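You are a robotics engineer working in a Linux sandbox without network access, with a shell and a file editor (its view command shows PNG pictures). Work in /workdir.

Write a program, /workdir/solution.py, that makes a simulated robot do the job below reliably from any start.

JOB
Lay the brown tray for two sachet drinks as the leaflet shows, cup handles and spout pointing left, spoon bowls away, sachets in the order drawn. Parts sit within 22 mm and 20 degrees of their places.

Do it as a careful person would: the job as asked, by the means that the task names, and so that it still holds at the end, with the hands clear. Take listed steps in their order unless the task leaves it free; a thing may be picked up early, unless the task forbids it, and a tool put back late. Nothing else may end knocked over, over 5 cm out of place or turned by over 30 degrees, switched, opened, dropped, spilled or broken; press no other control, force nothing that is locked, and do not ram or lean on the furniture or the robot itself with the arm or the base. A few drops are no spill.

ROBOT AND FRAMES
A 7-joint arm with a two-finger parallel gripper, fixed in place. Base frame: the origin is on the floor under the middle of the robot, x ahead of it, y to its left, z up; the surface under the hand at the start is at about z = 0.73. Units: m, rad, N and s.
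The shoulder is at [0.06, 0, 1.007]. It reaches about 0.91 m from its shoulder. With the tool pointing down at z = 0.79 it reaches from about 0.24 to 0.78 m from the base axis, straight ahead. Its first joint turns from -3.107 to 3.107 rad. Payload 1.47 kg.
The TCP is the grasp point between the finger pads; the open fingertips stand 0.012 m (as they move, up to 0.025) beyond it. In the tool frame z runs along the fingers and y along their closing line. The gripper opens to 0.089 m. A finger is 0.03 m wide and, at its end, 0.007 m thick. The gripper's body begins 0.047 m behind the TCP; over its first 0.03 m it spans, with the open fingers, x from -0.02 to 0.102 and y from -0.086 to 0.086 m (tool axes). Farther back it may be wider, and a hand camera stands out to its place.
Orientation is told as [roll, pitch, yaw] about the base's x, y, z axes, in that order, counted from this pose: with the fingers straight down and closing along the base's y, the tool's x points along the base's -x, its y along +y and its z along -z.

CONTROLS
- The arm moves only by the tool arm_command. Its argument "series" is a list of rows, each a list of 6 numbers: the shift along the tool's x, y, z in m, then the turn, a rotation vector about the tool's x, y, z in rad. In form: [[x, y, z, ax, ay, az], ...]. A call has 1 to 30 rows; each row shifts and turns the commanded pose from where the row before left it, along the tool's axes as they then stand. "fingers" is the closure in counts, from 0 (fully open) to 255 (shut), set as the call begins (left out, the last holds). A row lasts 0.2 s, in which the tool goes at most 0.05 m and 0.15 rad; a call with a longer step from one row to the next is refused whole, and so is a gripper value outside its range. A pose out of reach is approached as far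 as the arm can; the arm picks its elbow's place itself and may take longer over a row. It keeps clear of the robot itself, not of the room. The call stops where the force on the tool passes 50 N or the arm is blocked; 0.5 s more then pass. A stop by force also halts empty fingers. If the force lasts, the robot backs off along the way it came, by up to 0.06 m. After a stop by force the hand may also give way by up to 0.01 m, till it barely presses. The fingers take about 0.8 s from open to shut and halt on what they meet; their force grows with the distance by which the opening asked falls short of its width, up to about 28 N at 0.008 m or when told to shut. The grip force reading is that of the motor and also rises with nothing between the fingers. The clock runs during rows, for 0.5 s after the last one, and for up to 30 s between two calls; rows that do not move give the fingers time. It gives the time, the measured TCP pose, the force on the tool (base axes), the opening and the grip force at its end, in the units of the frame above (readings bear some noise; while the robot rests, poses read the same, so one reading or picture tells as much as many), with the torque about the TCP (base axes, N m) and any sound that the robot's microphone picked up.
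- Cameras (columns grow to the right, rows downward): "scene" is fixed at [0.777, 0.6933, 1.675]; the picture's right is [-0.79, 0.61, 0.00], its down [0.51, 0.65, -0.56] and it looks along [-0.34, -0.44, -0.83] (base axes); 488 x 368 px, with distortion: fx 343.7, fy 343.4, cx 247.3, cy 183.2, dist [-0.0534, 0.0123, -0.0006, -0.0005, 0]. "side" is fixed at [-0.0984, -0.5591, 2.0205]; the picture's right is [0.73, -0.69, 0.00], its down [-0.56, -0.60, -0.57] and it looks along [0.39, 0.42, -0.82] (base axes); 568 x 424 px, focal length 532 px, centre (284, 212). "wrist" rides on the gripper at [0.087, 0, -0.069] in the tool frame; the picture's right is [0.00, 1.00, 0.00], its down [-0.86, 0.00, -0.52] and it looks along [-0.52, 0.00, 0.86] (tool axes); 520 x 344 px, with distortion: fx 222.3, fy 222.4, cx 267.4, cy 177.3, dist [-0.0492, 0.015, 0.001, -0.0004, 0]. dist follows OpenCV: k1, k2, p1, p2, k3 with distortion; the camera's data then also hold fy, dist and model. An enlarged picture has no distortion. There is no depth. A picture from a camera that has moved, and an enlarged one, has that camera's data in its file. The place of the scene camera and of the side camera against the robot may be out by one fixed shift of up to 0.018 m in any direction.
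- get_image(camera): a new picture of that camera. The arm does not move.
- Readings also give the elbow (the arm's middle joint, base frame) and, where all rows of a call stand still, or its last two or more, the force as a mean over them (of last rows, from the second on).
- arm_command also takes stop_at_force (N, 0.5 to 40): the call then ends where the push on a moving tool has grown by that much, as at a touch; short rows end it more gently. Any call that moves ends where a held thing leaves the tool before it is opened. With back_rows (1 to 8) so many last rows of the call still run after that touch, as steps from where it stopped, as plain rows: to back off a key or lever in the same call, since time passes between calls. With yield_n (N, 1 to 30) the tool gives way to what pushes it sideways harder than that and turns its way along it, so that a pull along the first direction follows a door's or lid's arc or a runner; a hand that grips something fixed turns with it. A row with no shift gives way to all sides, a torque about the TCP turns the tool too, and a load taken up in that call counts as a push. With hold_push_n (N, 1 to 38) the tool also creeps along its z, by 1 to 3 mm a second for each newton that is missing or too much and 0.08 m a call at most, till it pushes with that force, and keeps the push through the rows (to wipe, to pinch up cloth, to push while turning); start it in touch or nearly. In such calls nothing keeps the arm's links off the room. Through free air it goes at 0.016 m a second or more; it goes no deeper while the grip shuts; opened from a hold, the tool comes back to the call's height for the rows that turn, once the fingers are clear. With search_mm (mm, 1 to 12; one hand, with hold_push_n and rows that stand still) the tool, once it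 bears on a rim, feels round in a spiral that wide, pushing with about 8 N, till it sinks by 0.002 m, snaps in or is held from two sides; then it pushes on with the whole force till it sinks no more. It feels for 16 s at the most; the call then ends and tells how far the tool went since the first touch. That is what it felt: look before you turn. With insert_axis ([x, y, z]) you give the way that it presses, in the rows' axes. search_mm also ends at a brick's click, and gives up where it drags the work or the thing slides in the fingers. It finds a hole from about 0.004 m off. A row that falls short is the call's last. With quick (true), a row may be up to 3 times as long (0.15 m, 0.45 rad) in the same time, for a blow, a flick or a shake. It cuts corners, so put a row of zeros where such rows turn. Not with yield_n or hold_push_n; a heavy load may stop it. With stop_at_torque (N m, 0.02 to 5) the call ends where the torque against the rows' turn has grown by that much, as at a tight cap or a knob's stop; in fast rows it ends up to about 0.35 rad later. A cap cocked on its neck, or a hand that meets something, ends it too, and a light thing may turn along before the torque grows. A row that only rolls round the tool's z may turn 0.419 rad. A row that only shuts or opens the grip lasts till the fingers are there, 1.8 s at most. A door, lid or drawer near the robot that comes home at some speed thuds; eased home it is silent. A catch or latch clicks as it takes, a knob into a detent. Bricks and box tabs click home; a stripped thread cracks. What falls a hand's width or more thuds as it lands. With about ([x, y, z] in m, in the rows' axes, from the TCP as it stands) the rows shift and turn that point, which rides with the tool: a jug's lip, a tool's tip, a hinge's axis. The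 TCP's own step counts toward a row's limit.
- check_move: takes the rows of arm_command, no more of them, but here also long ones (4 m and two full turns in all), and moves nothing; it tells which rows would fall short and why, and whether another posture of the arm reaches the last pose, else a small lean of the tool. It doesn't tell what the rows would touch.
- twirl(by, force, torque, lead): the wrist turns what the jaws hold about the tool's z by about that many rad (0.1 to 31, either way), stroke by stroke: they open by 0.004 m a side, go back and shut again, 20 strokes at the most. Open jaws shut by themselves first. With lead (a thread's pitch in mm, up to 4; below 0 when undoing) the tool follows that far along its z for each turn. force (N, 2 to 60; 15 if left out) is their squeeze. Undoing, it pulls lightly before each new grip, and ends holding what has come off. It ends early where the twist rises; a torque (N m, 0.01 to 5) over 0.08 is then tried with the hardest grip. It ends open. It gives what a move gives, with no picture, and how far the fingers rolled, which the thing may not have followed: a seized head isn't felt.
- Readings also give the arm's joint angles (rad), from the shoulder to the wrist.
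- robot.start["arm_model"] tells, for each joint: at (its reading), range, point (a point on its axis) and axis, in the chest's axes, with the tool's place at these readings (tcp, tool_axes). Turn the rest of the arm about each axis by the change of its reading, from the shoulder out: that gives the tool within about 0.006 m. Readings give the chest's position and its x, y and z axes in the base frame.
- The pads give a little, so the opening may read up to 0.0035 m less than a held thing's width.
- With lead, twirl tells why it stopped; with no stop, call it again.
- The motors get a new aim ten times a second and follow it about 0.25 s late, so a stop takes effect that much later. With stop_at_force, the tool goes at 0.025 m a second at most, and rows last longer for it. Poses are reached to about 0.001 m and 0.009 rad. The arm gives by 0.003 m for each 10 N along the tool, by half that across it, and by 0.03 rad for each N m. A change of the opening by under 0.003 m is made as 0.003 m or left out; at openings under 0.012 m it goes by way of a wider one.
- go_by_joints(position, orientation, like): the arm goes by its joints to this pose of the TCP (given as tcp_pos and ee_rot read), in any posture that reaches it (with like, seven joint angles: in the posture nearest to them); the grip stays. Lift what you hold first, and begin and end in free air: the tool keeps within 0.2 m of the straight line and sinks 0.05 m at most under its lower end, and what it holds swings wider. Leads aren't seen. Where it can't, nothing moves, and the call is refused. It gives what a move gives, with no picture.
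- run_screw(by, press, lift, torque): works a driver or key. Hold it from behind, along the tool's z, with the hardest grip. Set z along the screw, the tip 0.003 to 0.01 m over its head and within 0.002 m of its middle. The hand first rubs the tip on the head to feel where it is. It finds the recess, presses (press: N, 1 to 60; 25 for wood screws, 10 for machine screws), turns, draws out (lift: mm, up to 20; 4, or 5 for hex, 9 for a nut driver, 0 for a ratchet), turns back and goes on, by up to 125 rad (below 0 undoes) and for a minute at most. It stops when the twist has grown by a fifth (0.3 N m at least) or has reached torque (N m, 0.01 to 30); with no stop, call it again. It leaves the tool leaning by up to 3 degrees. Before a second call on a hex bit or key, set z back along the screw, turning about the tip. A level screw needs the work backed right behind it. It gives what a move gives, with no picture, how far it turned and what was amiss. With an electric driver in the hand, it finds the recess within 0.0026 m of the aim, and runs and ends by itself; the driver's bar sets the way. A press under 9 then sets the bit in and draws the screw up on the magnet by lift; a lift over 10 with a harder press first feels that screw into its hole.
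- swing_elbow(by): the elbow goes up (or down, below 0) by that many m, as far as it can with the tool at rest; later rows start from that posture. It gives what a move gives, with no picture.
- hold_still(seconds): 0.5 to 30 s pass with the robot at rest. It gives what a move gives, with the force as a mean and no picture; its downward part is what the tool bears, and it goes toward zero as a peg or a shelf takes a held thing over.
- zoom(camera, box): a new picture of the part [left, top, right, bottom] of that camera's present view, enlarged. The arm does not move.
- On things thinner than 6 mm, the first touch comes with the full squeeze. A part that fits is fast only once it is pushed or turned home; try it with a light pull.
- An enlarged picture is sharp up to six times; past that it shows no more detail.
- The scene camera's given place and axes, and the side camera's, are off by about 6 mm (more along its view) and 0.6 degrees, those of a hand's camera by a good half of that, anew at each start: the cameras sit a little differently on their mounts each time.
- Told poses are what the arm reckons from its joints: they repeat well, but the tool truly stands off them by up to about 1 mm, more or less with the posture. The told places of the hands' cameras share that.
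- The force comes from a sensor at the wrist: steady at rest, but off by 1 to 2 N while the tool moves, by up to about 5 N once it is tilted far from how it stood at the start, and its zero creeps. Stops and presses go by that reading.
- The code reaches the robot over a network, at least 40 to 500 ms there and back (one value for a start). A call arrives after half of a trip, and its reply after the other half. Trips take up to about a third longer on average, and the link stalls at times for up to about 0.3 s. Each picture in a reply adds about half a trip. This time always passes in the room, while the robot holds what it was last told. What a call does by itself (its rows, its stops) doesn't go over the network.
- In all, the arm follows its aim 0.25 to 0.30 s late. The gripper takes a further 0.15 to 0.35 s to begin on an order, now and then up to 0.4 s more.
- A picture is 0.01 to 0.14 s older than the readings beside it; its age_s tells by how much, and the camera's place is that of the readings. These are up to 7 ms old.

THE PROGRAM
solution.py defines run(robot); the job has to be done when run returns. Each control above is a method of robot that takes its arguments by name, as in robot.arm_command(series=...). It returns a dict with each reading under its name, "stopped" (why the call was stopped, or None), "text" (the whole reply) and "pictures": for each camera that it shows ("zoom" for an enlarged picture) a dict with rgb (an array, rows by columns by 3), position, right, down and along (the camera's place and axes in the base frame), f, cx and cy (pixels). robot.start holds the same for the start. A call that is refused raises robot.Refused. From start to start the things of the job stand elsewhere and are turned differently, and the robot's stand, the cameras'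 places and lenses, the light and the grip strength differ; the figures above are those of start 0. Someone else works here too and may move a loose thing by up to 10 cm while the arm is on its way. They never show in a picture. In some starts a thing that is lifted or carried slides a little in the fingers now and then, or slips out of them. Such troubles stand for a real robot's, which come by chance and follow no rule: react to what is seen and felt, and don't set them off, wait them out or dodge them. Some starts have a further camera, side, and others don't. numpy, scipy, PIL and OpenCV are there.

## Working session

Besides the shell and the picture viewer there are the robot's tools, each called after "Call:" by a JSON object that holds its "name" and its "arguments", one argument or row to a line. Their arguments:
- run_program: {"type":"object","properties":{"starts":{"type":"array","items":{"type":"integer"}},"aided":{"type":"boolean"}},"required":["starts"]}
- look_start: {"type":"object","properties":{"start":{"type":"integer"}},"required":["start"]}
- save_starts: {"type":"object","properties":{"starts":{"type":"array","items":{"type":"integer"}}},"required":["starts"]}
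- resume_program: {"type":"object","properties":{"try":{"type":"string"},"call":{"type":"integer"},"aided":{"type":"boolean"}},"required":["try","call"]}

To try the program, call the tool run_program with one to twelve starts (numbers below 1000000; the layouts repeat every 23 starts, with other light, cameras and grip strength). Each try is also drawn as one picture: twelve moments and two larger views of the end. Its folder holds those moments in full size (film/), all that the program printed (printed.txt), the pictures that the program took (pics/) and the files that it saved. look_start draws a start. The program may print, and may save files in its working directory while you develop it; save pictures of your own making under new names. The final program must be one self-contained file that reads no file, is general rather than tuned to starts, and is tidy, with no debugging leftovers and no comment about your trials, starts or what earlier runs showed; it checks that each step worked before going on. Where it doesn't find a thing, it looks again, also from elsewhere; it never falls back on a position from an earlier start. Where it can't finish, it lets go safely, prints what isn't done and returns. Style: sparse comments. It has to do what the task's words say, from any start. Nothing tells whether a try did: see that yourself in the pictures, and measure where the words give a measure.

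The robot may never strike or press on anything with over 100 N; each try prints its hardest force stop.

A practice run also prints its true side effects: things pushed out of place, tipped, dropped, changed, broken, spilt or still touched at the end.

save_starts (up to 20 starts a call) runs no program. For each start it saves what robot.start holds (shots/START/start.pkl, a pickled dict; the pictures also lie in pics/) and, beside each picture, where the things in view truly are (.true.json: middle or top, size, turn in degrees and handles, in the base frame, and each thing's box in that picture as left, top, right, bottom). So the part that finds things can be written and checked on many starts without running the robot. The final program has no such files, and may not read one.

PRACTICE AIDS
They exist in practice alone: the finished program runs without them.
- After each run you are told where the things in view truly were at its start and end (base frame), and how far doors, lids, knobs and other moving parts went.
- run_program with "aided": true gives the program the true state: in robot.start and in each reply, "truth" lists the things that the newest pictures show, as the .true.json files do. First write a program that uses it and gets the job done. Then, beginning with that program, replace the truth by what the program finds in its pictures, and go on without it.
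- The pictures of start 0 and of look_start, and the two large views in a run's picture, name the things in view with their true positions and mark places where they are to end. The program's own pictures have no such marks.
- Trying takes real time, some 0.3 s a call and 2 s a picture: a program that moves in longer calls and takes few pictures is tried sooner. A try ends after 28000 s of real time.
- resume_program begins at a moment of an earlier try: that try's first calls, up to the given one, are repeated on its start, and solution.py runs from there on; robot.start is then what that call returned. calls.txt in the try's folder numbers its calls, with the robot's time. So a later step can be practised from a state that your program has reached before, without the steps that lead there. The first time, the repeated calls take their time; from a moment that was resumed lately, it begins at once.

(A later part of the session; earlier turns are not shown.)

```bash
cd /workdir && cat src/d_arm.py src/f_plan.py src/g_job.py truthlib.py truthjob.py
```

```text
# Motion

class Arm:
    def __init__(self, robot):
        self.robot, self.model = robot, Kinematics(robot.start)
        self.read(robot.start)

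    def read(self, reply):
        self.p, self.q = np.array(reply['tcp_pos']), np.array(reply['joint angles'])
        self.R = Rotation.from_euler('xyz', reply['ee_rot']).as_matrix() @ TOOL_DOWN
        self.width = reply['width']
        return not reply.get('stopped')

    def move(self, points, axes=None, step=0.035, **options):
        """Goes straight from point to point; tells whether the tool got there."""
        rows, p, R = [], self.p, self.R
        for p_next, R_next in zip(points, [R] * len(points) if axes is None else axes):
            spin = rotvec(R.T @ R_next)
            n = int(max(norm(p_next - p) / step, norm(spin) / 0.13)) + 1
            rows += [np.r_[(p_next - p) @ R @ turn(spin * i / n), spin] / n for i in range(n)]
            p, R = p_next, R_next
        calls = np.array_split(np.array(rows), (len(rows) + 29) // 30)
        return all(self.read(self.robot.arm_command(series=series.tolist(), **options)) for series in calls)

    def feel(self, points, R, force=5, step=0.005):
        """Goes slowly and stops at a touch."""
        return self.move(points, [R] * len(points), step, stop_at_force=force)

    def grip(self, width):
        counts = int(np.interp(width, [0, 0.0192, 0.044, OPEN], [255, 200, 128, 0]))
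        self.read(self.robot.arm_command(series=[[0] * 6] * 2, fingers=counts))

    def swing(self, q):
        (p,), (R,), _, _ = self.model.forward(q[None])
        angles = Rotation.from_matrix(R @ TOOL_DOWN).as_euler('xyz')
        return self.read(self.robot.go_by_joints(position=p.tolist(), orientation=angles.tolist(), like=q.tolist()))

    def room(self, q, balls, things, held=None):
        """The clearance of the hand and the forearm in many postures."""
        p, R, joints, _ = self.model.forward(q)
        forearm = np.linspace(joints[:, 3], joints[:, 5], 6, axis=1)
        forearm = np.concatenate([forearm, np.full((len(q), 6, 1), 0.07)], axis=2)
        return clearance(np.concatenate([posed(balls, p, R), forearm], axis=1), things, held)

    def rate(self, paths, R, balls, things, held=None):
        """For many short paths: a cost that grows as reach and room get tight, and the first postures."""
        n, k = paths.shape[:2]
        ends = self.model.inverse(paths[:, [0, -1]].reshape(-1, 3), np.repeat(R, 2, axis=0))
        q, reached = ends[0].reshape(n, 2, 7), ends[1].reshape(n, 2).all(axis=1)
        good = np.nonzero(reached & (np.abs(q[:, 0] - q[:, 1]).max(axis=1) < 1.2) & (q[..., 1].min(axis=1) > -0.6))[0]
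        balls = np.broadcast_to(balls, (n, *balls.shape[-2:]))[good]
        gap = self.room(q[good, 1], balls, things, held)
        for i in range(k - 1):
            gap = np.minimum(gap, clearance(posed(balls, paths[good, i], R[good]), things, held))
        cost = np.full(n, np.inf)
        cost[good] = np.where(gap > 0, 3 * np.maximum(0, 1 - gap / 0.008) ** 2, np.inf) - 10 * gap
        return cost + 0.1 * np.abs(q[:, 0, 6]) + 0.2 * np.abs(q[:, 0, 4]), q[:, 0]

    def travel(self, q, things):
        """Swings the empty hand to a posture, drawing the arm in on the way where that keeps it clear."""
        balls = hand(self.width)
        wanted = min(0.025, self.room(np.array([self.q, q]), balls, things).min() - 0.003)
        for tuck, stops in itertools.product((0, 0.15, 0.3, 0.5, 0.8), ([(self.q + q) / 2], [self.q, q])):
            stops = [np.r_[s[0], max(s[1] - tuck, min(s[1], -0.4)), s[2:]] for s in stops] if tuck else []
            way = np.linspace([self.q, *stops], [*stops, q], 25).reshape(-1, 7)
            if self.room(way, balls, things).min() > wanted:
                break
        else:
            raise Trouble('no free way for the hand')
        if not all(self.swing(stop) for stop in [*stops, q]):
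            raise Trouble('the arm was stopped on its way')

    def carry_way(self, start, R_start, end, R_end, balls, things):
        """A low and free way for a held part that turns it about the vertical; None if there is none."""
        change = Rotation.from_matrix(R_end @ R_start.T).as_quat()
        twist = wrap(2 * np.arctan2(change[2], change[3]))
        rest = rotvec(R_start.T @ rz(-twist) @ R_end)
        share = np.linspace(0, 1, 21)
        flat = np.array([start, end]) * [1, 1, 0]
        middle = flat.mean(axis=0)
        vias = [[middle], [[0.42, middle[1], 0]], [[0.5, start[1], 0]], [[0.45, start[1], 0], [0.45, end[1], 0]]]
        spins = (twist, twist - np.copysign(2 * PI, twist))
        for rise in np.arange(0.04, 0.21, 0.02):
            for via, spin in itertools.product(vias, spins):
                corners = np.vstack([flat[0], via, flat[1]]) + (max(start[2], end[2]) + rise) * UP
                run = np.r_[0, np.cumsum(norm(np.diff(corners, axis=0)) + 1e-4)]
                points = np.column_stack([np.interp(share * run[-1], run, c) for c in corners.T])
                axes = turn(np.outer(share, spin * UP)) @ R_start @ turn(np.outer(share, rest))
                if clearance(posed(balls, points, axes), things).min() < 0.014:
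                    continue
                q, reached = self.model.inverse(points, axes)
                if reached.all() and np.abs(np.diff(q, axis=0)).max() < 0.6 and self.room(q, balls, things).min() > 0.01:
                    return points, axes
        return None


# Choosing how to take a part and how to set it down

@dataclass
class Plan:
    grip: Grip
    posture: np.ndarray
    R: np.ndarray
    approach: np.ndarray
    pull: tuple
    carry: tuple
    lower: np.ndarray
    leave: np.ndarray


def ways_down(kind, grip, goal):
    """Tool axes, the TCP's way from the first touch on, the way out of the open fingers, and a cost."""
    if kind is not SPOON:
        frames = goal.R @ turn(np.outer(around(kind.turns), UP))
        return [(F @ grip.R, [goal.p + F @ grip.p], F @ grip.back, 0.0) for F in frames]

    # The handle's end meets the tray first; the bowl then comes down on an arc, pivoting between the pads.
    R = grip.R @ turn(-grip.skew * X)
    p, slope, ways = R @ (grip.p @ grip.R), np.arccos(-R[2, 2]), []
    end = goal.world([-SPOON_HANDLE, 0, 0]) * [1, 1, 0] + (TRAY_FLOOR + 0.005) * UP
    for tilt in np.radians([48, 40, 32, 24, 16]):
        if 0 <= slope - tilt < 1.12:
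            F = goal.R @ turn((tilt - slope) * Y)
            rises = np.linspace(max(slope - tilt, 0.06), 0.06, 8)
            arc = end + SPOON_HANDLE * np.column_stack([np.cos(rises), 0 * rises, np.sin(rises)]) @ goal.R.T
            ways.append((F @ R, arc + F @ p, np.zeros(3), slope - tilt))
    return ways


def ways_up(part, grip, p, R):
    """Poses from which the part can rise straight; a spoon may first lean toward the robot, to stay in reach."""
    p = p + part.R @ grip.pull
    pivot = p - 0.09 * part.R[:, 0]
    leans = [turn(-a * heading(azimuth(p) + PI / 2)) for a in ((0, 0.15, 0.3) if part.kind is SPOON else (0,))]
    return [(pivot + F @ (p - pivot), F @ R) for F in leans]


def make_plan(arm, part, goal, things):
    kind, grips = part.kind, part.kind.grips
    others = [t for t in things if t is not part]
    R = part.R @ np.array([g.R for g in grips])
    spots, backs = part.world([g.p for g in grips]), np.array([g.back for g in grips]) @ part.R.T
    hands = np.array([hand(g.opening) for g in grips])
    outside = spots + backs
    hover = outside + np.maximum(0.03, HOVER - outside[:, 2:]) * UP
    approaches = np.stack([hover, (hover + outside) / 2, outside + 0.015 * UP, outside, spots], axis=1)
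    costs, postures = arm.rate(approaches, R, hands, things, part)
    costs += [g.cost for g in grips] + 0.1 * np.abs(postures - arm.q).max(axis=1)

    usable = [i for i in np.argsort(costs) if np.isfinite(costs[i])]
    for first in range(0, len(usable), 10):
        options = [(i, *way) for i in usable[first:first + 10] for way in ways_down(kind, grips[i], goal)]
        if not options:
            continue
        index, R_down, lowers, outs, extra = map(np.array, zip(*options))
        leaves = (lowers[:, -1] + outs)[:, None] + np.outer([0.002, 0.03, 0.07], UP)
        paths = np.concatenate([leaves[:, ::-1], lowers[:, :1], lowers[:, -1:]], axis=1)
        total, down = arm.rate(paths, R_down, np.array([hand(grips[i].release) for i in index]), others)
        total += costs[index] + extra + 0.1 * np.abs(down - postures[index]).max(axis=1)
        for j in [j for j in np.argsort(total) if np.isfinite(total[j])][:6]:
            i = index[j]
            load = np.vstack([s.balls() for s in kind.solids])
            load = np.vstack([load, load - [0, 0, kind.sag, 0]])
            load[:, :3] = (load[:, :3] - grips[i].p) @ grips[i].R
            load = np.vstack([hand(grips[i].width), load])
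            for pull in ways_up(part, grips[i], spots[i], R[i]):
                carry = arm.carry_way(*pull, lowers[j, 0], R_down[j], load, others)
                if carry:
                    return Plan(grips[i], postures[i], R[i], approaches[i], pull, carry, lowers[j], leaves[j])
    raise Trouble(f'no way to move the {kind.name}')


# The job

@dataclass
class Step:
    name: str
    part: Thing
    base: Thing
    spot: tuple
    yaw: float = 0.0


class Job:
    def __init__(self, robot):
        self.robot, self.arm = robot, Arm(robot)
        self.lens = wrist = robot.start['pictures']['wrist']
        self.eye = (wrist['position'] - self.arm.p) @ self.arm.R
        self.eye_axes = self.arm.R.T @ np.column_stack([wrist['right'], wrist['down'], wrist['along']])
        self.things = []

    def all(self, kind):
        return sorted((t for t in self.things if t.kind is kind), key=lambda t: -t.p[1])

    def snap(self, point, radius):
        """An enlarged picture around a point, from where the hand is."""
        v = ((point - self.arm.p) @ self.arm.R - self.eye) @ self.eye_axes
        rows, columns = self.lens['rgb'].shape[:2]
        half = np.clip(self.lens['f'] * radius * 1.1 / max(v[2], 0.05), rows / 12, 0.3 * rows) * np.array([1.5, 1])
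        middle = self.lens['f'] * v[:2] / max(v[2], 0.05) + [self.lens['cx'], self.lens['cy']]
        middle = np.clip(middle, half, [columns, rows] - half)
        return self.view(self.robot.zoom(camera='wrist', box=np.r_[middle - half, middle + half].astype(int).tolist()))

    def look(self, point, radius, distance=0.3, slant=0.0, towards=None, sides=around(12)):
        """Brings the camera over a point, looking down or with a slant towards a heading, and takes a picture."""
        outward = azimuth(point - self.arm.model.shoulder)
        ray = self.eye_axes @ unit(np.array([0, -0.35, 1]))
        leans = np.array([0, 0.15, 0.3, 0.45, 0.6, 0.75])
        aim = turn(-slant * heading((outward if towards is None else towards) + PI / 2))
        R = np.array([turn(-lean * heading(outward + PI / 2)) @ aim @ tool(side, np.arccos(ray[2]), side)
                      for lean in leans for side in sides])
        p = point - R @ (self.eye + distance * ray)
        cost, q = self.arm.rate(p[:, None], R, hand(self.arm.width) + [0, 0, 0, 0.02], self.things)
        cost += 6 * np.repeat(leans, len(sides)) + 0.2 * np.abs(q - self.arm.q).max(axis=1)
        if not np.isfinite(cost.min()):
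            raise Trouble('no place to look from')
        self.arm.travel(q[cost.argmin()], self.things)
        return self.snap(point, radius)

    def goal(self, step):
        facing = self.tray.yaw if step.base.kind is not RACK else self.tray.yaw + wrap(step.base.yaw - self.tray.yaw, PI)
        return Thing(step.part.kind, step.base.p + rz(facing) @ step.spot / 1000, rz(facing + step.yaw))

    def sits(self, step):
        part, goal = step.part, self.goal(step)
        turned = 0 if part.kind.turns == ROUND else abs(wrap(part.yaw - goal.yaw, 2 * PI / part.kind.turns))
        return norm(part.p - goal.p) < 0.012 and turned < 0.2 and part.R[2, 2] > 0.9

    def lay(self, step):
        arm, part = self.arm, step.part
        self.locate(part)
        goal = self.goal(step)
        plan = make_plan(arm, part, goal, self.things)
        grip = plan.grip
        self.note('plan', step, plan)
        arm.grip(grip.opening)
        arm.travel(plan.posture, self.things)
        self.confirm(part)
        if not (arm.feel(plan.approach[2:3], plan.R) and arm.feel(plan.approach[3:], plan.R, step=0.003)):
            self.note('touched')
            arm.move(plan.approach[-2::-1])
            raise Trouble('the fingers met something')
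        arm.grip(0)
        self.note('shut')
        if abs(arm.width - grip.width) > 0.006 or arm.width < 0.001:
            arm.grip(grip.opening)
            arm.move(plan.approach[-2::-1])
            raise Trouble('the grip missed')
        points, axes = plan.carry
        if not (arm.move([plan.pull[0], points[0]], [plan.pull[1], axes[0]], step=0.015) and arm.move(points[1:], axes[1:])):
            self.note('lost')
            raise Trouble('lost')
        self.note('carried')
        R = axes[-1]
        down = arm.feel([plan.lower[0] + 0.01 * UP], R) and arm.feel(plan.lower[:1], R, step=0.0015)
        self.note('down %s %s' % (down, (arm.p - plan.lower[0]) * 1000))
        if len(plan.lower) > 1:
            arm.feel(plan.lower[1:], R, force=8)
            self.note('arc %s' % ((arm.p - plan.lower[-1]) * 1000))
        arm.grip(grip.release)
        shift = arm.p - plan.lower[-1]
        arm.move(plan.leave[:1] + shift, step=0.008)
        arm.move([arm.p + max(0.05, HOVER - arm.p[2]) * UP], step=0.015)
        part.p, part.R = goal.p, goal.R

    def steps(self):
        tray = self.tray
        (rack,), (pot,), (bowl,) = self.all(RACK), self.all(POT), self.all(BOWL)
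        saucers, cups = self.all(SAUCER), self.all(CUP)
        spoons = sorted(self.all(SPOON), key=lambda t: -t.R[2, 2])
        return [
            [Step('left saucer', saucers[0], tray, (-58, 137, 5)), Step('right saucer', saucers[1], tray, (-58, -73, 5)),
             Step('right spoon', spoons[0], tray, (14, -176, 15)), Step('left spoon', spoons[1], tray, (14, 34, 15)),
             Step('rack', rack, tray, (86, 143, 5)), Step('pot', pot, tray, (88, -45, 5), PI / 2),
             Step('sugar bowl', bowl, tray, (95, -172, 5))],
            [Step('left cup', cups[0], saucers[0], (0, 0, 5), PI / 2), Step('right cup', cups[1], saucers[1], (0, 0, 5), PI / 2),
             Step('sugar lid', self.all(BOWL_LID)[0], bowl, (0, 0, 49)), Step('pot lid', self.all(POT_LID)[0], pot, (0, 0, 86)),
             *(Step(f'{f} sachet', self.sachets[f], rack, (0, 32 - 32 * i, 4)) for i, f in enumerate(self.order))]]

    def run(self):
        self.survey()
        for stage in self.steps():
            for step in stage:
                for _ in range(3):
                    try:
                        self.lay(step)
                        self.locate(step.part)
                        self.note('end', step)
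                        if self.sits(step):
                            break
                    except Trouble as trouble:
                        print(step.name, trouble)
                        self.arm.grip(0.03)
                        self.arm.move([self.arm.p + 0.03 * UP])
def from_truth(t):
    n=t['name']; c=np.array(t['centre'],float); yaw=np.radians(t.get('yaw',0)); 
    if 'foot_top_z' not in t: return None
    foot=np.r_[c[:2],t['foot_top_z'][0]]
    if n=='spoon':
        e=np.radians(t['tilt']); 
        if t['tilt']<15: e=0.03
        d=heading(yaw); sg=1 if t['tilt']<90 else -1; el=e if sg>0 else PI-e
        ax=d*np.cos(el)+UP*np.sin(el); nn=sg*(-d*np.sin(el)+UP*np.cos(el))
        return Thing(SPOON,c+0.057*ax+0.002*nn,np.column_stack([ax,np.cross(nn,ax),nn]))
    if n=='serving tray': return Thing(TRAY,foot,rz(yaw+PI/2))
    if n=='leaflet': return Thing(LEAFLET,foot-0.0965*heading(yaw+PI/2),rz(yaw+PI/2))
    if n=='cup': return Thing(CUP,foot-0.0135*heading(yaw),rz(yaw))
    if n=='hot water pot': return Thing(POT,foot-0.0027*heading(yaw),rz(yaw+PI))
    if n.endswith(' sachet'):
        s=Thing(SACHET,foot,rz(yaw)); s.flavour=n.split()[0]; return s
    k={'saucer':SAUCER,'sachet rack':RACK,'pot lid':POT_LID,'sugar lid':BOWL_LID,'sugar bowl':BOWL,'spoon pot':BEAKER}.get(n)
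    return Thing(k,foot,rz(yaw)) if k else None
np.set_printoptions(precision=1, suppress=True, linewidth=170)
class TruthJob(Job):
    def view(self, reply): return reply
    def parse(self, o): return [x for x in (from_truth(t) for t in o['truth'] if 'centre' in t) if x and abs(x.p[1]) < 0.75]
    def survey(self):
        for y in (0.0, 0.28, 0.56, -0.28, -0.56):
            for x in self.parse(self.look(np.array([0.54, y, TABLE]), 0.3, 0.58, sides=[PI / 2, -PI / 2])):
                if not any(t.kind is x.kind and norm(t.p - x.p) < 0.01 for t in self.things): self.things.append(x)
        self.tray = self.all(TRAY)[0]; self.sachets = {s.flavour: s for s in self.all(SACHET)}; self.order = ['orange', 'lemon', 'berry']
        m = np.mean([t.p for t in self.all(SACHET)], 0); self.things.append(Thing(HOLDER, np.r_[m[:2], TABLE], rz(PI / 2)))
    def update(self, o):
        seen = self.parse(o); moved = []
        for x in seen:
            same = [t for t in self.things if t.kind is x.kind and getattr(t, 'flavour', 0) == getattr(x, 'flavour', 0)]
            if not same: continue
            t = min(same, key=lambda t: norm(t.p - x.p))
            if any(y is not x and y.kind is x.kind and getattr(y, 'flavour', 0) == getattr(x, 'flavour', 0) and norm(t.p - y.p) < norm(t.p - x.p) for y in seen): continue
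            if norm(t.p - x.p) > 0.004: print('   MOVED', x.kind.name, (x.p - t.p) * 1000, 'yaw %.0f' % np.degrees(wrap(x.yaw - t.yaw)), 't', o['t'] if 't' in o else ''); moved.append(t)
            t.p, t.R = x.p, x.R
        self.last = o
        return moved
    def locate(self, part): self.update(self.look(part.p + part.kind.top * UP, 0.1))
    def confirm(self, part):
        if part in self.update(self.snap(part.p, 0.08)): raise Trouble('moved')
    def note(self, what, step=None, plan=None):
        a = self.arm; o = a.reply
        if what == 'plan': print(step.name, 'tilt %.0f open %.0f cost %.1f skew %s h %.2f' % (np.degrees(np.arccos(min(1, -plan.R[2, 2]))), plan.grip.opening * 1e3, plan.grip.cost, plan.grip.skew, plan.carry[0][0, 2]))
        elif what == 'end':
            g = self.goal(step); tr = [t for t in self.last['truth'] if 'centre' in t and from_truth(t) and norm(from_truth(t).p - step.part.p) < 1e-6]
            print('   end', (step.part.p - g.p) * 1e3, 'yaw %.0f' % np.degrees(wrap(step.part.yaw - g.yaw)), 'tilt', [t['tilt'] for t in tr], self.sits(step))
        else: print('   ', what, 'w %.1f' % (a.width * 1e3), 'F', np.array(o['wrist_force']), 'q7 %.2f q3 %.2f' % (a.q[6], a.q[2]), (o['stopped'] or '')[:90], o.get('sound', '') or '')
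_read = Arm.read
def read(self, reply):
    self.reply = reply
    if reply.get('sound'): print('   sound', reply['sound'])
    return _read(self, reply)
Arm.read = read
def run(robot): TruthJob(robot).run()
```

```bash
cd /workdir && cat runs/015_start15/printed.txt | cut -c1-200 | head -150; ls runs/015_start15
```

```text
left saucer tilt 50 open 16 cost 0.0 skew 0.0 h 0.84
    shut w 8.0 F [0.4 1.2 2.5] q7 0.98 q3 -0.01  
    carried w 4.8 F [ 0.8 -0.8 -1.7] q7 1.48 q3 -0.35  
    down False [ 1.2  0.8 28.9] w 4.8 F [ 1.7 -0.6  0.9] q7 1.47 q3 -0.33 stopped in row 14: the force on the tool changed by as much as was asked; the commanded po 
   MOVED saucer [6. 2. 0.] yaw 165 t 
   end [6. 2. 0.] yaw 165 tilt [0] True
right saucer tilt 50 open 16 cost 0.0 skew 0.0 h 0.88
    shut w 8.3 F [ 0.3 -0.1  2.2] q7 -1.00 q3 0.00  
    carried w 4.8 F [ 0.6 -0.8 -1.1] q7 -1.27 q3 0.39  
    down False [ 0.9  0.1 27.6] w 4.8 F [ 1.4 -1.4  1.1] q7 -1.29 q3 0.36 stopped in row 22: the force on the tool changed by as much as was asked; the commanded po 
   MOVED saucer [ 5. -3.  0.] yaw 1 t 
   end [ 5. -3.  0.] yaw 1 tilt [0] True
right spoon tilt 1 open 50 cost 0.0 skew 0 h 0.93
    shut w 38.1 F [0.2 0.2 0. ] q7 0.29 q3 0.01  
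    carried w 38.1 F [ 1.2 -0.4 -0.2] q7 2.59 q3 -0.65  
    down True [-0.2 -0.1  0.8] w 38.1 F [ 1.  -0.7  0.6] q7 2.64 q3 -0.58  
    arc [-0.5 -0.5 -0. ] w 38.1 F [ 0.7 -0.8  0.5] q7 2.64 q3 -0.58  
   MOVED cup [ 2.  -4.2  0. ] yaw -24 t 
   MOVED spoon [ 137.8 -206.8   -2.3] yaw -152 t 
   end [-0.1  0.   0.7] yaw -1 tilt [7] True
left spoon tilt 0 open 50 cost 0.0 skew 0 h 0.93
    shut w 37.6 F [0.2 0.2 0.3] q7 -2.55 q3 0.06  
    carried w 37.6 F [ 0.8 -0.7  0.2] q7 -3.07 q3 0.07  
    down True [-0.1  0.3 -0.3] w 37.1 F [ 0.5 -0.5  0.8] q7 -3.03 q3 0.19  
    arc [-0.   0.4 -0.2] w 37.1 F [ 0.9 -0.9  0.3] q7 -3.03 q3 0.19  
   MOVED cup [-6.  -3.4  0. ] yaw -30 t 
   MOVED spoon [0.9 4.  0.7] yaw 0 t 
   end [0.9 4.  0.7] yaw 0 tilt [7] True
rack tilt 42 open 57 cost 3.2 skew 0.0 h 0.82
    shut w 52.8 F [0.1 0.4 0. ] q7 0.04 q3 -0.02  
    carried w 52.8 F [ 3.1 -2.2 -0.7] q7 -2.57 q3 1.04  
    down False [-0.5 -1.4 23.2] w 52.8 F [ 0.9 -2.2 -1.1] q7 -2.56 q3 1.07 stopped in row 6: the force on the tool changed by as much as was asked; the commanded pos 
   MOVED tray [-100.   36.    0.] yaw 3 t 
   MOVED saucer [-105.   33.    0.] yaw 2 t 
   MOVED cup [-73.6  52.4   0. ] yaw 7 t 
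   MOVED spoon [-89.  37.   0.] yaw 3 t 
   MOVED saucer [-94.  34.   0.] yaw 3 t 
   MOVED spoon [-100.1   37.     0. ] yaw 3 t 
   MOVED rack [ 2. 11. -5.] yaw -165 t 
   MOVED pot [ 93.7 241.9   0. ] yaw -71 t 
   end [109.6 -29.3  -5. ] yaw -168 tilt [2] False
rack tilt 0 open 57 cost 2.5 skew 0.0 h 0.82
   MOVED rack [ 15. -12.   0.] yaw -18 t 
rack moved
rack tilt 0 open 89 cost 0.0 skew 0.0 h 0.81
    shut w 73.9 F [0.4 0.5 0.3] q7 -1.26 q3 0.02  
    carried w 73.9 F [-0.1  0.1 -0.9] q7 -1.20 q3 0.11  
    down True [-0.2  0.6 -0.2] w 73.9 F [ 0.2 -0.2 -0.9] q7 -1.17 q3 0.10  
   end [-0.4  0.7  0. ] yaw -180 tilt [0] True
pot no way to move the pot
pot no way to move the pot
pot no way to move the pot
sugar bowl tilt 0 open 76 cost 0.0 skew 0.0 h 0.84
    shut w 0.0 F [0.4 0.  0.1] q7 -0.00 q3 0.02  
sugar bowl the grip missed
   MOVED sugar bowl [ 81. -23.   0.] yaw -12 t 
sugar bowl tilt 22 open 76 cost 0.4 skew 0.0 h 0.87
    shut w 57.3 F [0.2 0.3 2.4] q7 -0.00 q3 0.01  
    carried w 57.3 F [-0.1  0.4 -1.1] q7 0.90 q3 -0.07  
    down False [ 0.5 -0.1  0.3] w 57.3 F [0.3 0.7 0. ] q7 1.35 q3 -0.14 stopped in row 7: the force on the tool changed by as much as was asked; the commanded pos 
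   end [0.1 0.8 0. ] yaw -15 tilt [0] True
left cup tilt 0 open 32 cost 0.0 skew 0.0 h 0.86
    shut w 8.3 F [-0.5 -2.   5.5] q7 0.74 q3 0.01  
    carried w 8.0 F [ 0.3  0.2 -1.3] q7 -2.28 q3 -0.17  
    down False [-0.3  0.5  4.6] w 8.0 F [ 0.2  0.5 -0.8] q7 -2.29 q3 -0.20 stopped in row 7: the force on the tool changed by as much as was asked; the commanded pos 
   end [-1.3 -3.5  0. ] yaw 0 tilt [0] True
right cup tilt 0 open 32 cost 0.0 skew 0.0 h 0.88
    shut w 8.3 F [0.6 2.8 3.9] q7 0.07 q3 -0.01  
    carried w 8.0 F [-0.1  0.3 -1.8] q7 -0.78 q3 0.13  
    down False [ 0.2 -0.3  6.3] w 8.0 F [ 0.2  0.4 -1.1] q7 -0.77 q3 0.14 stopped in row 7: the force on the tool changed by as much as was asked; the commanded pos 
   MOVED cup [ 2.7 -4.5  0. ] yaw 0 t 
   end [ 2.7 -4.5  0. ] yaw 0 tilt [0] True
sugar lid tilt 12 open 36 cost 0.2 skew 0.0 h 0.87
    shut w 14.7 F [0.6 0.3 0.1] q7 -0.21 q3 -0.02  
    carried w 14.7 F [ 0.3 -0.1 -0.5] q7 -0.19 q3 0.25  
    down True [ 0.2 -0.6 -0.2] w 14.7 F [0.3 0.6 0.4] q7 -0.20 q3 0.25  
   end [ 0. -1.  0.] yaw 76 tilt [0] True
pot lid no way to move the pot lid
pot lid no way to move the pot lid
pot lid no way to move the pot lid
orange sachet tilt 12 open 22 cost 0.2 skew 0.0 h 0.92
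    shut w 6.4 F [0.9 0.7 0. ] q7 1.24 q3 -0.05  
    carried w 6.4 F [0.7 0.1 0.3] q7 0.48 q3 0.44  
    down False [-0.5 -0.2 30.7] w 6.4 F [ 0.5  0.3 -0.2] q7 0.61 q3 0.46 stopped in row 16: the force on the tool changed by as much as was asked; the commanded po 
   MOVED sachet [ 7.7 -2.   0. ] yaw 4 t 
   end [ 8.2 -1.9  0. ] yaw 3 tilt [29] True
lemon sachet tilt 0 open 22 cost 0.0 skew 0.0 h 0.88
    shut w 6.4 F [ 1.1  0.2 -0.1] q7 1.04 q3 -0.03  
    carried w 6.4 F [ 0.5  0.2 -0.3] q7 0.34 q3 0.44  
    down False [ 0.2 -0.1  0.7] w 6.4 F [0.4 0.3 0.3] q7 0.41 q3 0.43 stopped in row 7: the force on the tool changed by as much as was asked; the commanded pos 
   MOVED sachet [0. 4. 0.] yaw -1 t 
   end [0. 2. 0.] yaw 0 tilt [4] True
berry sachet tilt 0 open 22 cost 0.0 skew 0.0 h 0.88
    shut w 6.4 F [ 0.5 -0.2 -0.1] q7 1.07 q3 -0.01  
    carried w 6.4 F [ 0.8 -0.1 -0.1] q7 0.26 q3 0.47  
    down True [-0.3 -0.6  0.5] w 6.4 F [ 0.6  0.  -0.1] q7 0.32 q3 0.46  
   end [-0.2  1.9  0. ] yaw 0 tilt [3] True
calls.txt
film
film.png
pics
printed.txt
solution.py
```

```bash
cd /workdir && cat geo.py; cat gather.py | head -80; ls -la data; python -c "
import pickle
d=pickle.load(open('data/g15.pkl','rb'))
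for s in d['shots']: print(s['tag'], s['pic']['rgb'].shape, [t['name'] for t in s['truth']])
"
```

```text
exec(open('src/a_base.py').read())
import pickle,glob
np.set_printoptions(precision=2,suppress=True,linewidth=170)
class V:
    def __init__(s,c):
        s.c=c; s.p0=np.array(c['position']); s.R0=np.column_stack([c['right'],c['down'],c['along']])
        x=np.log(cv2.GaussianBlur(c['rgb'].astype(np.float32),(0,0),0.8)+6); s.F=np.stack([x[...,1],x[...,2]-x[...,1],x[...,0]-x[...,1]],-1)
        s.fix=np.zeros(6)
    def proj(s,P,fix=None):
        fix=s.fix if fix is None else fix
        v=((P-s.p0)@s.R0-fix[:3])@turn(fix[3:]); return v[...,:2]/v[...,2:]*s.c['f']+[s.c['cx'],s.c['cy']]
    def samp(s,uv,W): return map_coordinates(s.F@np.float32(W),[uv[...,1],uv[...,0]],order=1,mode='nearest')
    def edges(s,P,N,W,rng):
        a=s.proj(P); T=np.cross(UP,N); t=unit(s.proj(P+1e-3*T)-a); n=np.c_[t[:,1],-t[:,0]]; sc=((s.proj(P+1e-3*N)-a)*n).sum(1); n*=np.sign(sc)[:,None]
        k=np.arange(-rng*np.abs(sc).mean(),rng*np.abs(sc).mean(),0.5); pr=s.samp(a[:,None]+k[:,None]*n[:,None],W)
        g=pr[:,:-2]-pr[:,2:]; i=np.clip(g.argmax(1),1,g.shape[1]-2); r=np.arange(len(i)); y0,y1,y2=g[r,i-1],g[r,i],g[r,i+1]
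        d=k[i+1]+0.25*(y0-y2)/np.minimum(y0-2*y1+y2,-1e-6); return a+d[:,None]*n,n/np.abs(sc)[:,None]
    def rect(s,c,yaw,z,half,res=0.00025):
        g=np.arange(-half,half,res); u,v=np.meshgrid(g,-g); P=np.stack([u,v,0*u],-1)@rz(yaw).T+[c[0],c[1],z]
        uv=s.proj(P).astype(np.float32); return cv2.remap(s.c['rgb'],uv[...,0],uv[...,1],cv2.INTER_CUBIC)
def calib(d,free=False,R0=0.0291,Z0=0.7373):
    t=[t for t in d['things'] if t['name']=='sugar lid'][0]; vs=[V(s['pic']) for s in d['shots'] if s['tag']=='calib']
    N=heading(around(72)); x=np.r_[np.zeros(6),t['centre'][:2],Z0,R0]
    for rng in (9,4,2):
        P=lambda x:np.r_[x[6:8],x[8] if free else Z0]+(x[9] if free else R0)*N
        for v in vs: v.fix=x[:6]
        E=[v.edges(P(x),N,[0,1,-1],rng) for v in vs]
        f=lambda x:np.concatenate([((v.proj(P(x),x[:6])-e)*n).sum(1) for v,(e,n) in zip(vs,E)]+[x[3:6]/0.004])
        r=least_squares(f,x,loss='cauchy',f_scale=0.3,x_scale=1e-3); x=r.x
    return x,t,np.median(np.abs(r.fun))
if __name__=='__main__':
  for f in sorted(glob.glob('data/g*.pkl')):
    d=pickle.load(open(f,'rb')); x,t,res=calib(d,True)
    print(f,'dp',x[:3]*1e3,'dr',np.degrees(x[3:6]),'xy err',(x[6:8]-t['centre'][:2])*1e3,'z,r',x[8:]*1e3,'res %.2f'%res)
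import pickle
def run(robot):
    a = A(robot); T = robot.start['truth']
    w = robot.start['pictures']['wrist']
    C = a.R.T @ np.column_stack([w['right'], w['down'], w['along']]); c = a.R.T @ (w['position'] - a.p)
    out = []
    def look(P, radius, dist, tag, spins=None, slants=(0, 0.15, 0.3, 0.45, 0.6, 0.75), az=None):
        P = np.array(P, float); az = azimuth(P - a.k.shoulder) if az is None else az
        ray = C @ unit(np.array([0, -0.35, 1.0])); lean = np.arccos(ray[2])
        ps, Rs, cost = [], [], []
        for sl in slants:
            for sp in (around(12) if spins is None else spins):
                R = turn(-sl * heading(az + PI / 2)) @ tool(sp, lean, sp)
                ps.append(P - R @ (ray * dist + c)); Rs.append(R); cost.append(sl * 10)
        ps, Rs = np.array(ps), np.array(Rs); q, ok = a.k.inverse(ps, Rs)
        cost = np.array(cost) + 0.3 * np.abs(q - a.q).max(1) + 0.2 * np.abs(q[:, 6]) + 100 * ~ok + 5 * np.maximum(0, -0.5 - q[:, 1])
        i = cost.argmin()
        if cost[i] > 100: print('no view', tag); return
        a.upd(robot.go_by_joints(position=list(ps[i]), orientation=list(rpy(Rs[i])), like=list(q[i])))
        u, v = w['cx'], w['cy'] - 0.35 * w['f']; h = min(radius / dist * w['f'] * 1.12, v)
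        o = robot.zoom(camera='wrist', box=[int(u - 1.5 * h), int(v - h), int(u + 1.5 * h), int(v + h)])
        out.append(dict(tag=tag, pic=o['pictures']['zoom'], truth=o['truth'], target=P, p=a.p, R=a.R, q=a.q))
        return o
    known = {}
    for y in (0.0, 0.28, 0.56, -0.28, -0.56):
        o = look([0.54, y, TABLE], 0.3, 0.58, 'survey', spins=[PI / 2, -PI / 2])
        for t in o['truth']:
            if 'centre' in t: known[(t['name'], tuple(t['centre']))] = t
    things = sorted([t for t in known.values() if 'foot_top_z' in t], key=lambda t: t['centre'][1])
    done = set()
    tray = [t for t in things if t['name'] == 'serving tray'][0]['centre']
    look([tray[0] + 0.29, tray[1], 0.87], 0.15, 0.42, 'leaflet', spins=[PI, 0, 2.6, -2.6], slants=(0.9, 0.75, 0.6, 0.45), az=0)
    for t in things:
        n = t['name']; P = np.array(t['centre']); P[2] = t['foot_top_z'][1]
        if n in ('leaflet', 'serving tray', 'orange sachet', 'lemon sachet', 'spoon pot') or (n == 'spoon' and n in done) or abs(P[1]) > 0.7: continue
        done.add(n)
        if n == 'sugar lid':
            az = azimuth(P - a.k.shoulder)
            for sp, sl, d in ((0, 0, 0.25), (2.1, 0, 0.25), (-2.1, 0, 0.25), (0, 0, 0.45)):
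                look(P, 0.05, d, 'calib', spins=[az + sp], slants=(sl, 0.15, 0.3))
            for s in (1, -1): look(P, 0.05, 0.28, 'calib', spins=[az], slants=(0.6, 0.45, 0.3), az=az + s * PI / 2)
        else:
            look(P, 0.1, 0.32, n)
            if n == 'spoon': look(P, 0.1, 0.32, n, slants=(0.45, 0.3, 0.6), az=azimuth(P - a.k.shoulder) + 0.8)
    pickle.dump(dict(shots=out, things=things), open('gather.pkl', 'wb'))
total 120692
drwxr-xr-x 2 agent agent     4096 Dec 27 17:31 .
drwxr-xr-x 8 agent agent     4096 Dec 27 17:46 ..
-rw-r--r-- 1 agent agent 11973608 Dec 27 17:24 g0.pkl
-rw-r--r-- 1 agent agent 11973965 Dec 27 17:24 g15.pkl
-rw-r--r-- 1 agent agent 12518432 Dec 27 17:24 g19.pkl
-rw-r--r-- 1 agent agent 12518251 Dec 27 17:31 g28.pkl
-rw-r--r-- 1 agent agent 11973754 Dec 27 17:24 g3.pkl
-rw-r--r-- 1 agent agent 12518462 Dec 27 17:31 g31.pkl
-rw-r--r-- 1 agent agent 12518578 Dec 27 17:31 g35.pkl
-rw-r--r-- 1 agent agent 12518721 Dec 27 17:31 g37.pkl
-rw-r--r-- 1 agent agent 12518432 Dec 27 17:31 g40.pkl
-rw-r--r-- 1 agent agent 12518221 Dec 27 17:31 g44.pkl
survey (347, 520, 3) ['serving tray', 'saucer', 'cup', 'spoon', 'saucer', 'cup', 'spoon', 'sachet rack', 'orange sachet', 'lemon sachet', 'berry sachet', 'hot water pot', 'pot lid', 'sugar bowl', 'sugar lid']
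survey (347, 520, 3) ['serving tray', 'saucer', 'cup', 'spoon', 'saucer', 'cup', 'spoon', 'sachet rack', 'orange sachet', 'lemon sachet', 'berry sachet', 'hot water pot', 'pot lid', 'sugar bowl', 'sugar lid']
survey (347, 520, 3) ['serving tray', 'saucer', 'cup', 'spoon', 'saucer', 'cup', 'spoon', 'sachet rack', 'orange sachet', 'lemon sachet', 'berry sachet', 'hot water pot', 'pot lid', 'sugar bowl', 'sugar lid']
survey (347, 520, 3) ['serving tray', 'saucer', 'cup', 'spoon', 'saucer', 'cup', 'spoon', 'sachet rack', 'orange sachet', 'lemon sachet', 'berry sachet', 'hot water pot', 'pot lid', 'sugar bowl', 'sugar lid']
survey (347, 520, 3) ['serving tray', 'saucer', 'cup', 'spoon', 'saucer', 'cup', 'spoon', 'sachet rack', 'orange sachet', 'lemon sachet', 'berry sachet', 'hot water pot', 'pot lid', 'sugar bowl', 'sugar lid', 'light switch rocker']
calib (347, 520, 3) ['serving tray', 'saucer', 'cup', 'spoon', 'saucer', 'cup', 'spoon', 'sachet rack', 'orange sachet', 'lemon sachet', 'berry sachet', 'hot water pot', 'pot lid', 'sugar bowl', 'sugar lid']
calib (347, 520, 3) ['serving tray', 'saucer', 'cup', 'spoon', 'saucer', 'cup', 'spoon', 'sachet rack', 'orange sachet', 'lemon sachet', 'berry sachet', 'hot water pot', 'pot lid', 'sugar bowl', 'sugar lid']
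calib (347, 520, 3) ['serving tray', 'saucer', 'cup', 'spoon', 'saucer', 'cup', 'spoon', 'sachet rack', 'orange sachet', 'lemon sachet', 'berry sachet', 'hot water pot', 'pot lid', 'sugar bowl', 'sugar lid']
calib (347, 520, 3) ['serving tray', 'saucer', 'cup', 'spoon', 'saucer', 'cup', 'spoon', 'sachet rack', 'orange sachet', 'lemon sachet', 'berry sachet', 'hot water pot', 'pot lid', 'sugar bowl', 'sugar lid']
calib (347, 520, 3) ['serving tray', 'saucer', 'cup', 'spoon', 'saucer', 'cup', 'spoon', 'sachet rack', 'orange sachet', 'lemon sachet', 'berry sachet', 'hot water pot', 'pot lid', 'sugar bowl', 'sugar lid']
calib (347, 520, 3) ['serving tray', 'saucer', 'cup', 'spoon', 'saucer', 'cup', 'spoon', 'sachet rack', 'orange sachet', 'lemon sachet', 'berry sachet', 'hot water pot', 'pot lid', 'sugar bowl', 'sugar lid']
sugar bowl (347, 520, 3) ['serving tray', 'saucer', 'cup', 'spoon', 'saucer', 'cup', 'spoon', 'sachet rack', 'orange sachet', 'lemon sachet', 'berry sachet', 'hot water pot', 'pot lid', 'sugar bowl', 'sugar lid']
sachet rack (347, 520, 3) ['serving tray', 'saucer', 'cup', 'spoon', 'saucer', 'cup', 'spoon', 'sachet rack', 'orange sachet', 'lemon sachet', 'berry sachet', 'hot water pot', 'pot lid', 'sugar bowl', 'sugar lid', 'light switch rocker']
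saucer (347, 520, 3) ['serving tray', 'saucer', 'cup', 'spoon', 'saucer', 'cup', 'spoon', 'sachet rack', 'orange sachet', 'lemon sachet', 'berry sachet', 'hot water pot', 'pot lid', 'sugar bowl', 'sugar lid']
berry sachet (347, 520, 3) ['serving tray', 'saucer', 'cup', 'spoon', 'saucer', 'cup', 'spoon', 'sachet rack', 'orange sachet', 'lemon sachet', 'berry sachet', 'hot water pot', 'pot lid', 'sugar bowl', 'sugar lid', 'leaflet']
cup (347, 520, 3) ['serving tray', 'saucer', 'cup', 'spoon', 'saucer', 'cup', 'spoon', 'sachet rack', 'orange sachet', 'lemon sachet', 'berry sachet', 'hot water pot', 'pot lid', 'sugar bowl', 'sugar lid']
cup (347, 520, 3) ['serving tray', 'saucer', 'cup', 'spoon', 'saucer', 'cup', 'spoon', 'sachet rack', 'orange sachet', 'lemon sachet', 'berry sachet', 'hot water pot', 'pot lid', 'sugar bowl', 'sugar lid', 'spoon pot']
hot water pot (347, 520, 3) ['serving tray', 'saucer', 'cup', 'spoon', 'saucer', 'cup', 'spoon', 'sachet rack', 'orange sachet', 'lemon sachet', 'berry sachet', 'hot water pot', 'pot lid', 'sugar bowl', 'sugar lid', 'spoon pot']
saucer (347, 520, 3) ['serving tray', 'saucer', 'cup', 'spoon', 'saucer', 'cup', 'spoon', 'sachet rack', 'orange sachet', 'lemon sachet', 'berry sachet', 'hot water pot', 'pot lid', 'sugar bowl', 'sugar lid', 'spoon pot']
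spoon (347, 520, 3) ['serving tray', 'saucer', 'cup', 'spoon', 'saucer', 'cup', 'spoon', 'sachet rack', 'orange sachet', 'lemon sachet', 'berry sachet', 'hot water pot', 'pot lid', 'sugar bowl', 'sugar lid', 'spoon pot']
spoon (347, 520, 3) ['serving tray', 'saucer', 'cup', 'spoon', 'saucer', 'cup', 'spoon', 'sachet rack', 'orange sachet', 'lemon sachet', 'berry sachet', 'hot water pot', 'pot lid', 'sugar bowl', 'sugar lid', 'spoon pot']
pot lid (347, 520, 3) ['serving tray', 'saucer', 'cup', 'spoon', 'saucer', 'cup', 'spoon', 'sachet rack', 'orange sachet', 'lemon sachet', 'berry sachet', 'hot water pot', 'pot lid', 'sugar bowl', 'sugar lid', 'spoon pot']
```

```bash
cd /workdir && python -c "
import pickle
d=pickle.load(open('data/g15.pkl','rb'))
seen=set()
for s in d['shots']:
  for t in s['truth']:
    k=(t['name'],str(t.get('centre')))
    if k not in seen:
      seen.add(k); print({a:b for a,b in t.items() if a!='box'})
" | cut -c1-330; cat offplan.py
```

```text
{'name': 'serving tray', 'centre': [0.47, -0.01, 0.74], 'size': [0.45, 0.29, 0.02], 'yaw': -90.0, 'tilt': 0, 'foot_top_z': [0.73, 0.75]}
{'name': 'saucer', 'centre': [0.362, 0.393, 0.739], 'size': [0.147, 0.143, 0.018], 'yaw': -87.0, 'tilt': 0, 'foot_top_z': [0.73, 0.748]}
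{'name': 'cup', 'centre': [0.549, 0.294, 0.76], 'size': [0.121, 0.094, 0.06], 'yaw': -20.0, 'tilt': 0, 'foot_top_z': [0.73, 0.79], 'handles': [[0.602, 0.275, 0.772]]}
{'name': 'spoon', 'centre': [0.587, 0.415, 0.809], 'size': [0.176, 0.038, 0.014], 'yaw': -157.0, 'tilt': 49, 'foot_top_z': [0.738, 0.881]}
{'name': 'saucer', 'centre': [0.35, -0.384, 0.739], 'size': [0.147, 0.143, 0.018], 'yaw': -99.0, 'tilt': 0, 'foot_top_z': [0.73, 0.748]}
{'name': 'cup', 'centre': [0.529, -0.314, 0.76], 'size': [0.121, 0.094, 0.06], 'yaw': 25.0, 'tilt': 0, 'foot_top_z': [0.73, 0.79], 'handles': [[0.581, -0.29, 0.772]]}
{'name': 'spoon', 'centre': [0.589, 0.435, 0.809], 'size': [0.176, 0.038, 0.014], 'yaw': 140.0, 'tilt': 122, 'foot_top_z': [0.731, 0.888]}
{'name': 'sachet rack', 'centre': [0.815, -0.404, 0.746], 'size': [0.074, 0.092, 0.032], 'yaw': -29.0, 'tilt': 0, 'foot_top_z': [0.73, 0.762]}
{'name': 'orange sachet', 'centre': [0.696, -0.325, 0.775], 'size': [0.065, 0.009, 0.082], 'yaw': -90.0, 'tilt': 2, 'foot_top_z': [0.734, 0.816]}
{'name': 'lemon sachet', 'centre': [0.632, -0.325, 0.775], 'size': [0.065, 0.009, 0.082], 'yaw': -90.0, 'tilt': 2, 'foot_top_z': [0.734, 0.816]}
{'name': 'berry sachet', 'centre': [0.664, -0.325, 0.775], 'size': [0.065, 0.009, 0.082], 'yaw': -90.0, 'tilt': 2, 'foot_top_z': [0.734, 0.816]}
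{'name': 'hot water pot', 'centre': [0.761, 0.311, 0.776], 'size': [0.138, 0.074, 0.092], 'yaw': 59.0, 'tilt': 0, 'foot_top_z': [0.73, 0.822]}
{'name': 'pot lid', 'centre': [0.458, 0.584, 0.743], 'size': [0.068, 0.068, 0.027], 'yaw': 24.0, 'tilt': 0, 'foot_top_z': [0.73, 0.757]}
{'name': 'sugar bowl', 'centre': [0.55, -0.502, 0.757], 'size': [0.058, 0.058, 0.055], 'yaw': 0.0, 'tilt': 0, 'foot_top_z': [0.73, 0.785]}
{'name': 'sugar lid', 'centre': [0.423, -0.542, 0.743], 'size': [0.058, 0.058, 0.027], 'yaw': 42.0, 'tilt': 0, 'foot_top_z': [0.73, 0.757]}
{'name': 'light switch rocker', 'centre': [0.934, -0.45, 1.243], 'handles': [[0.935, -0.45, 1.223]], 'moves': 'turns', 'axis': [0.0, -1.0, 0.0], 'pivot': [0.935, -0.45, 1.243], 'now': 7.0, 'shut_open': [-7.0, 7.0]}
{'name': 'leaflet', 'centre': [0.791, -0.028, 0.863], 'size': [0.42, 0.193, 0.265], 'yaw': -95.0, 'tilt': 0, 'foot_top_z': [0.73, 0.995]}
{'name': 'spoon pot', 'centre': [0.602, 0.424, 0.78], 'size': [0.083, 0.083, 0.1], 'yaw': -92.0, 'tilt': 0, 'foot_top_z': [0.73, 0.83]}
import sys,pickle,json,glob,time
for f in ('a_base','b_shapes','c_kinds','d_arm','f_plan'): exec(open(f'src/{f}.py').read())
exec(open('truthlib.py').read())
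np.set_printoptions(precision=2,suppress=True,linewidth=170)
def layout(s):
    seen={}
    for f in glob.glob(f'shots/{s}/pics/*.true.json'):
        for t in json.load(open(f))['things']:
            if 'centre' in t: seen[(t['name'],tuple(t['centre']))]=t
    for f in glob.glob('data/g*.pkl'):
        if int(f[6:-4])%23==s:
            for t in pickle.load(open(f,'rb'))['things']:
                if t['name'] in ('leaflet','spoon pot'): seen[(t['name'],tuple(t['centre']))]=t
    th=[x for x in map(from_truth,seen.values()) if x and abs(x.p[1])<0.72]
    of=lambda k:[t for t in th if t.kind is k]
    tray=of(TRAY)[0]
    if not of(LEAFLET): th.append(Thing(LEAFLET,tray.world([0.19,0,0]),rz(0.0)))
    if not of(BEAKER): sp=[t for t in of(SPOON) if t.R[2,2]>0][0]; th.append(Thing(BEAKER,np.r_[(sp.p-0.057*sp.R[:,0]-0.017*heading(sp.yaw))[:2],TABLE],np.eye(3)))
    m=np.mean([t.p for t in of(SACHET)],0); th.append(Thing(HOLDER,np.r_[m[:2],TABLE],rz(PI/2)))
    return th
class Fake:
    def __init__(s,st): s.start=st
def diag(arm,part,goal,things):
    orig=Arm.rate
    def rate(self,paths,R,balls,things,held=None):
        c,q=orig(self,paths,R,balls,things,held)
        q2,ok=self.model.inverse(paths[:,-1],R); q1,ok1=self.model.inverse(paths[:,0],R)
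        gaps={t.kind.name+str(i):np.min([self.room(q2,balls,[t],held)]+[clearance(posed(balls,paths[:,k],R),[t],held) for k in range(paths.shape[1])],0) for i,t in enumerate(things)}
        print('  rate n',len(c),'reach',ok.sum(),(ok&ok1).sum(),'finite',np.isfinite(c).sum())
        floor=np.min([clearance(posed(balls,paths[:,k],R),[],held) for k in range(paths.shape[1])],0)
        worst=np.min(list(gaps.values()),0); idx=[i for i in np.argsort(-worst) if ok[i]][:4]
        for i in idx: print('     ',i,'z',R[i][:,2],'q',q2[i],ok1[i],'floor %.0f'%(floor[i]*1e3),{k:round(v[i]*1e3) for k,v in gaps.items() if v[i]<min(0.005,floor[i]-1e-6)})
        return c,q
    Arm.rate=rate
    try: make_plan(arm,part,goal,things)
    except Trouble as e: print(e)
    Arm.rate=orig
import os
if __name__=='__main__':
  for s in map(int,sys.argv[1:]):
    th=layout(s); arm=Arm(Fake(pickle.load(open(f'shots/{s}/start.pkl','rb')))); of=lambda k:sorted([t for t in th if t.kind is k],key=lambda t:-t.p[1])
    tray=of(TRAY)[0]; G=lambda k,u,v,z,yaw=0:Thing(k,tray.world([v/1e3,-u/1e3,z/1e3]),tray.R@rz(yaw))
    sp=sorted(of(SPOON),key=lambda t:-t.R[2,2]); sa=sorted(of(SACHET),key=lambda t:['orange','lemon','berry'].index(t.flavour))
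    steps=[(of(SAUCER),-137,-58,5),(of(SAUCER)[1:],73,-58,5),(sp[0],176,14,15),(sp[1],-34,14,15),(of(RACK),-143,86,5),(of(POT),45,88,5,PI/2),(of(BOWL),172,95,5),(of(CUP),-137,-58,10,PI/2),(of(CUP)[1:],73,-58,10,PI/2),(of(BOWL_LID),172,95,54),(of(POT_LID),45,88,91)]+[(x,u,86,9) for x,u in zip(sa,(-175,-143,-111))]
    out=[]; t0=time.time()
    for part,*g in steps:
        if isinstance(part,list):
            if not part: continue
            part=part[0]
        goal=G(part.kind,*g)
        try:
            p=make_plan(arm,part,goal,th); arm.q=p.posture
            gap=clearance(posed(hand(p.grip.opening),p.approach,np.array([p.R]*5)),th,part).min()
            gap2=clearance(posed(hand(p.grip.release),p.lower,np.array([p.carry[1][-1]]*len(p.lower))),[t for t in th if t is not part]).min()
            out.append(f"{part.kind.name[:2]}:t{np.degrees(np.arccos(min(1,-p.R[2,2]))):.0f},g{gap*1e3:.0f}/{gap2*1e3:.0f},k{p.grip.skew},h{p.carry[0][0,2]*100:.0f}")
        except Trouble as e:
            out.append(f'**{part.kind.name} FAIL**')
            if os.environ.get('D'): print(part.kind.name); diag(arm,part,goal,th)
        part.p,part.R=goal.p,goal.R
    print(s,'%.0fs'%(time.time()-t0),' '.join(out[2:5]+[o for o in out if '**' in o]))
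```

```bash
cd /workdir && python - <<'E'
import pickle,numpy as np,cv2
d=pickle.load(open('data/g15.pkl','rb'))
ims=[s['pic']['rgb'] for s in d['shots'] if s['tag'] in('sachet rack','berry sachet')]
ims+=[s['pic']['rgb'] for s in d['shots'] if s['tag'] in('spoon',)]
m=np.vstack([np.hstack(ims[:2]),np.hstack(ims[2:4])])
cv2.imwrite('pics/t.png',cv2.resize(m,None,fx=1.4,fy=1.4,interpolation=cv2.INTER_CUBIC)[...,::-1])
E
```

```text
(no output)
```

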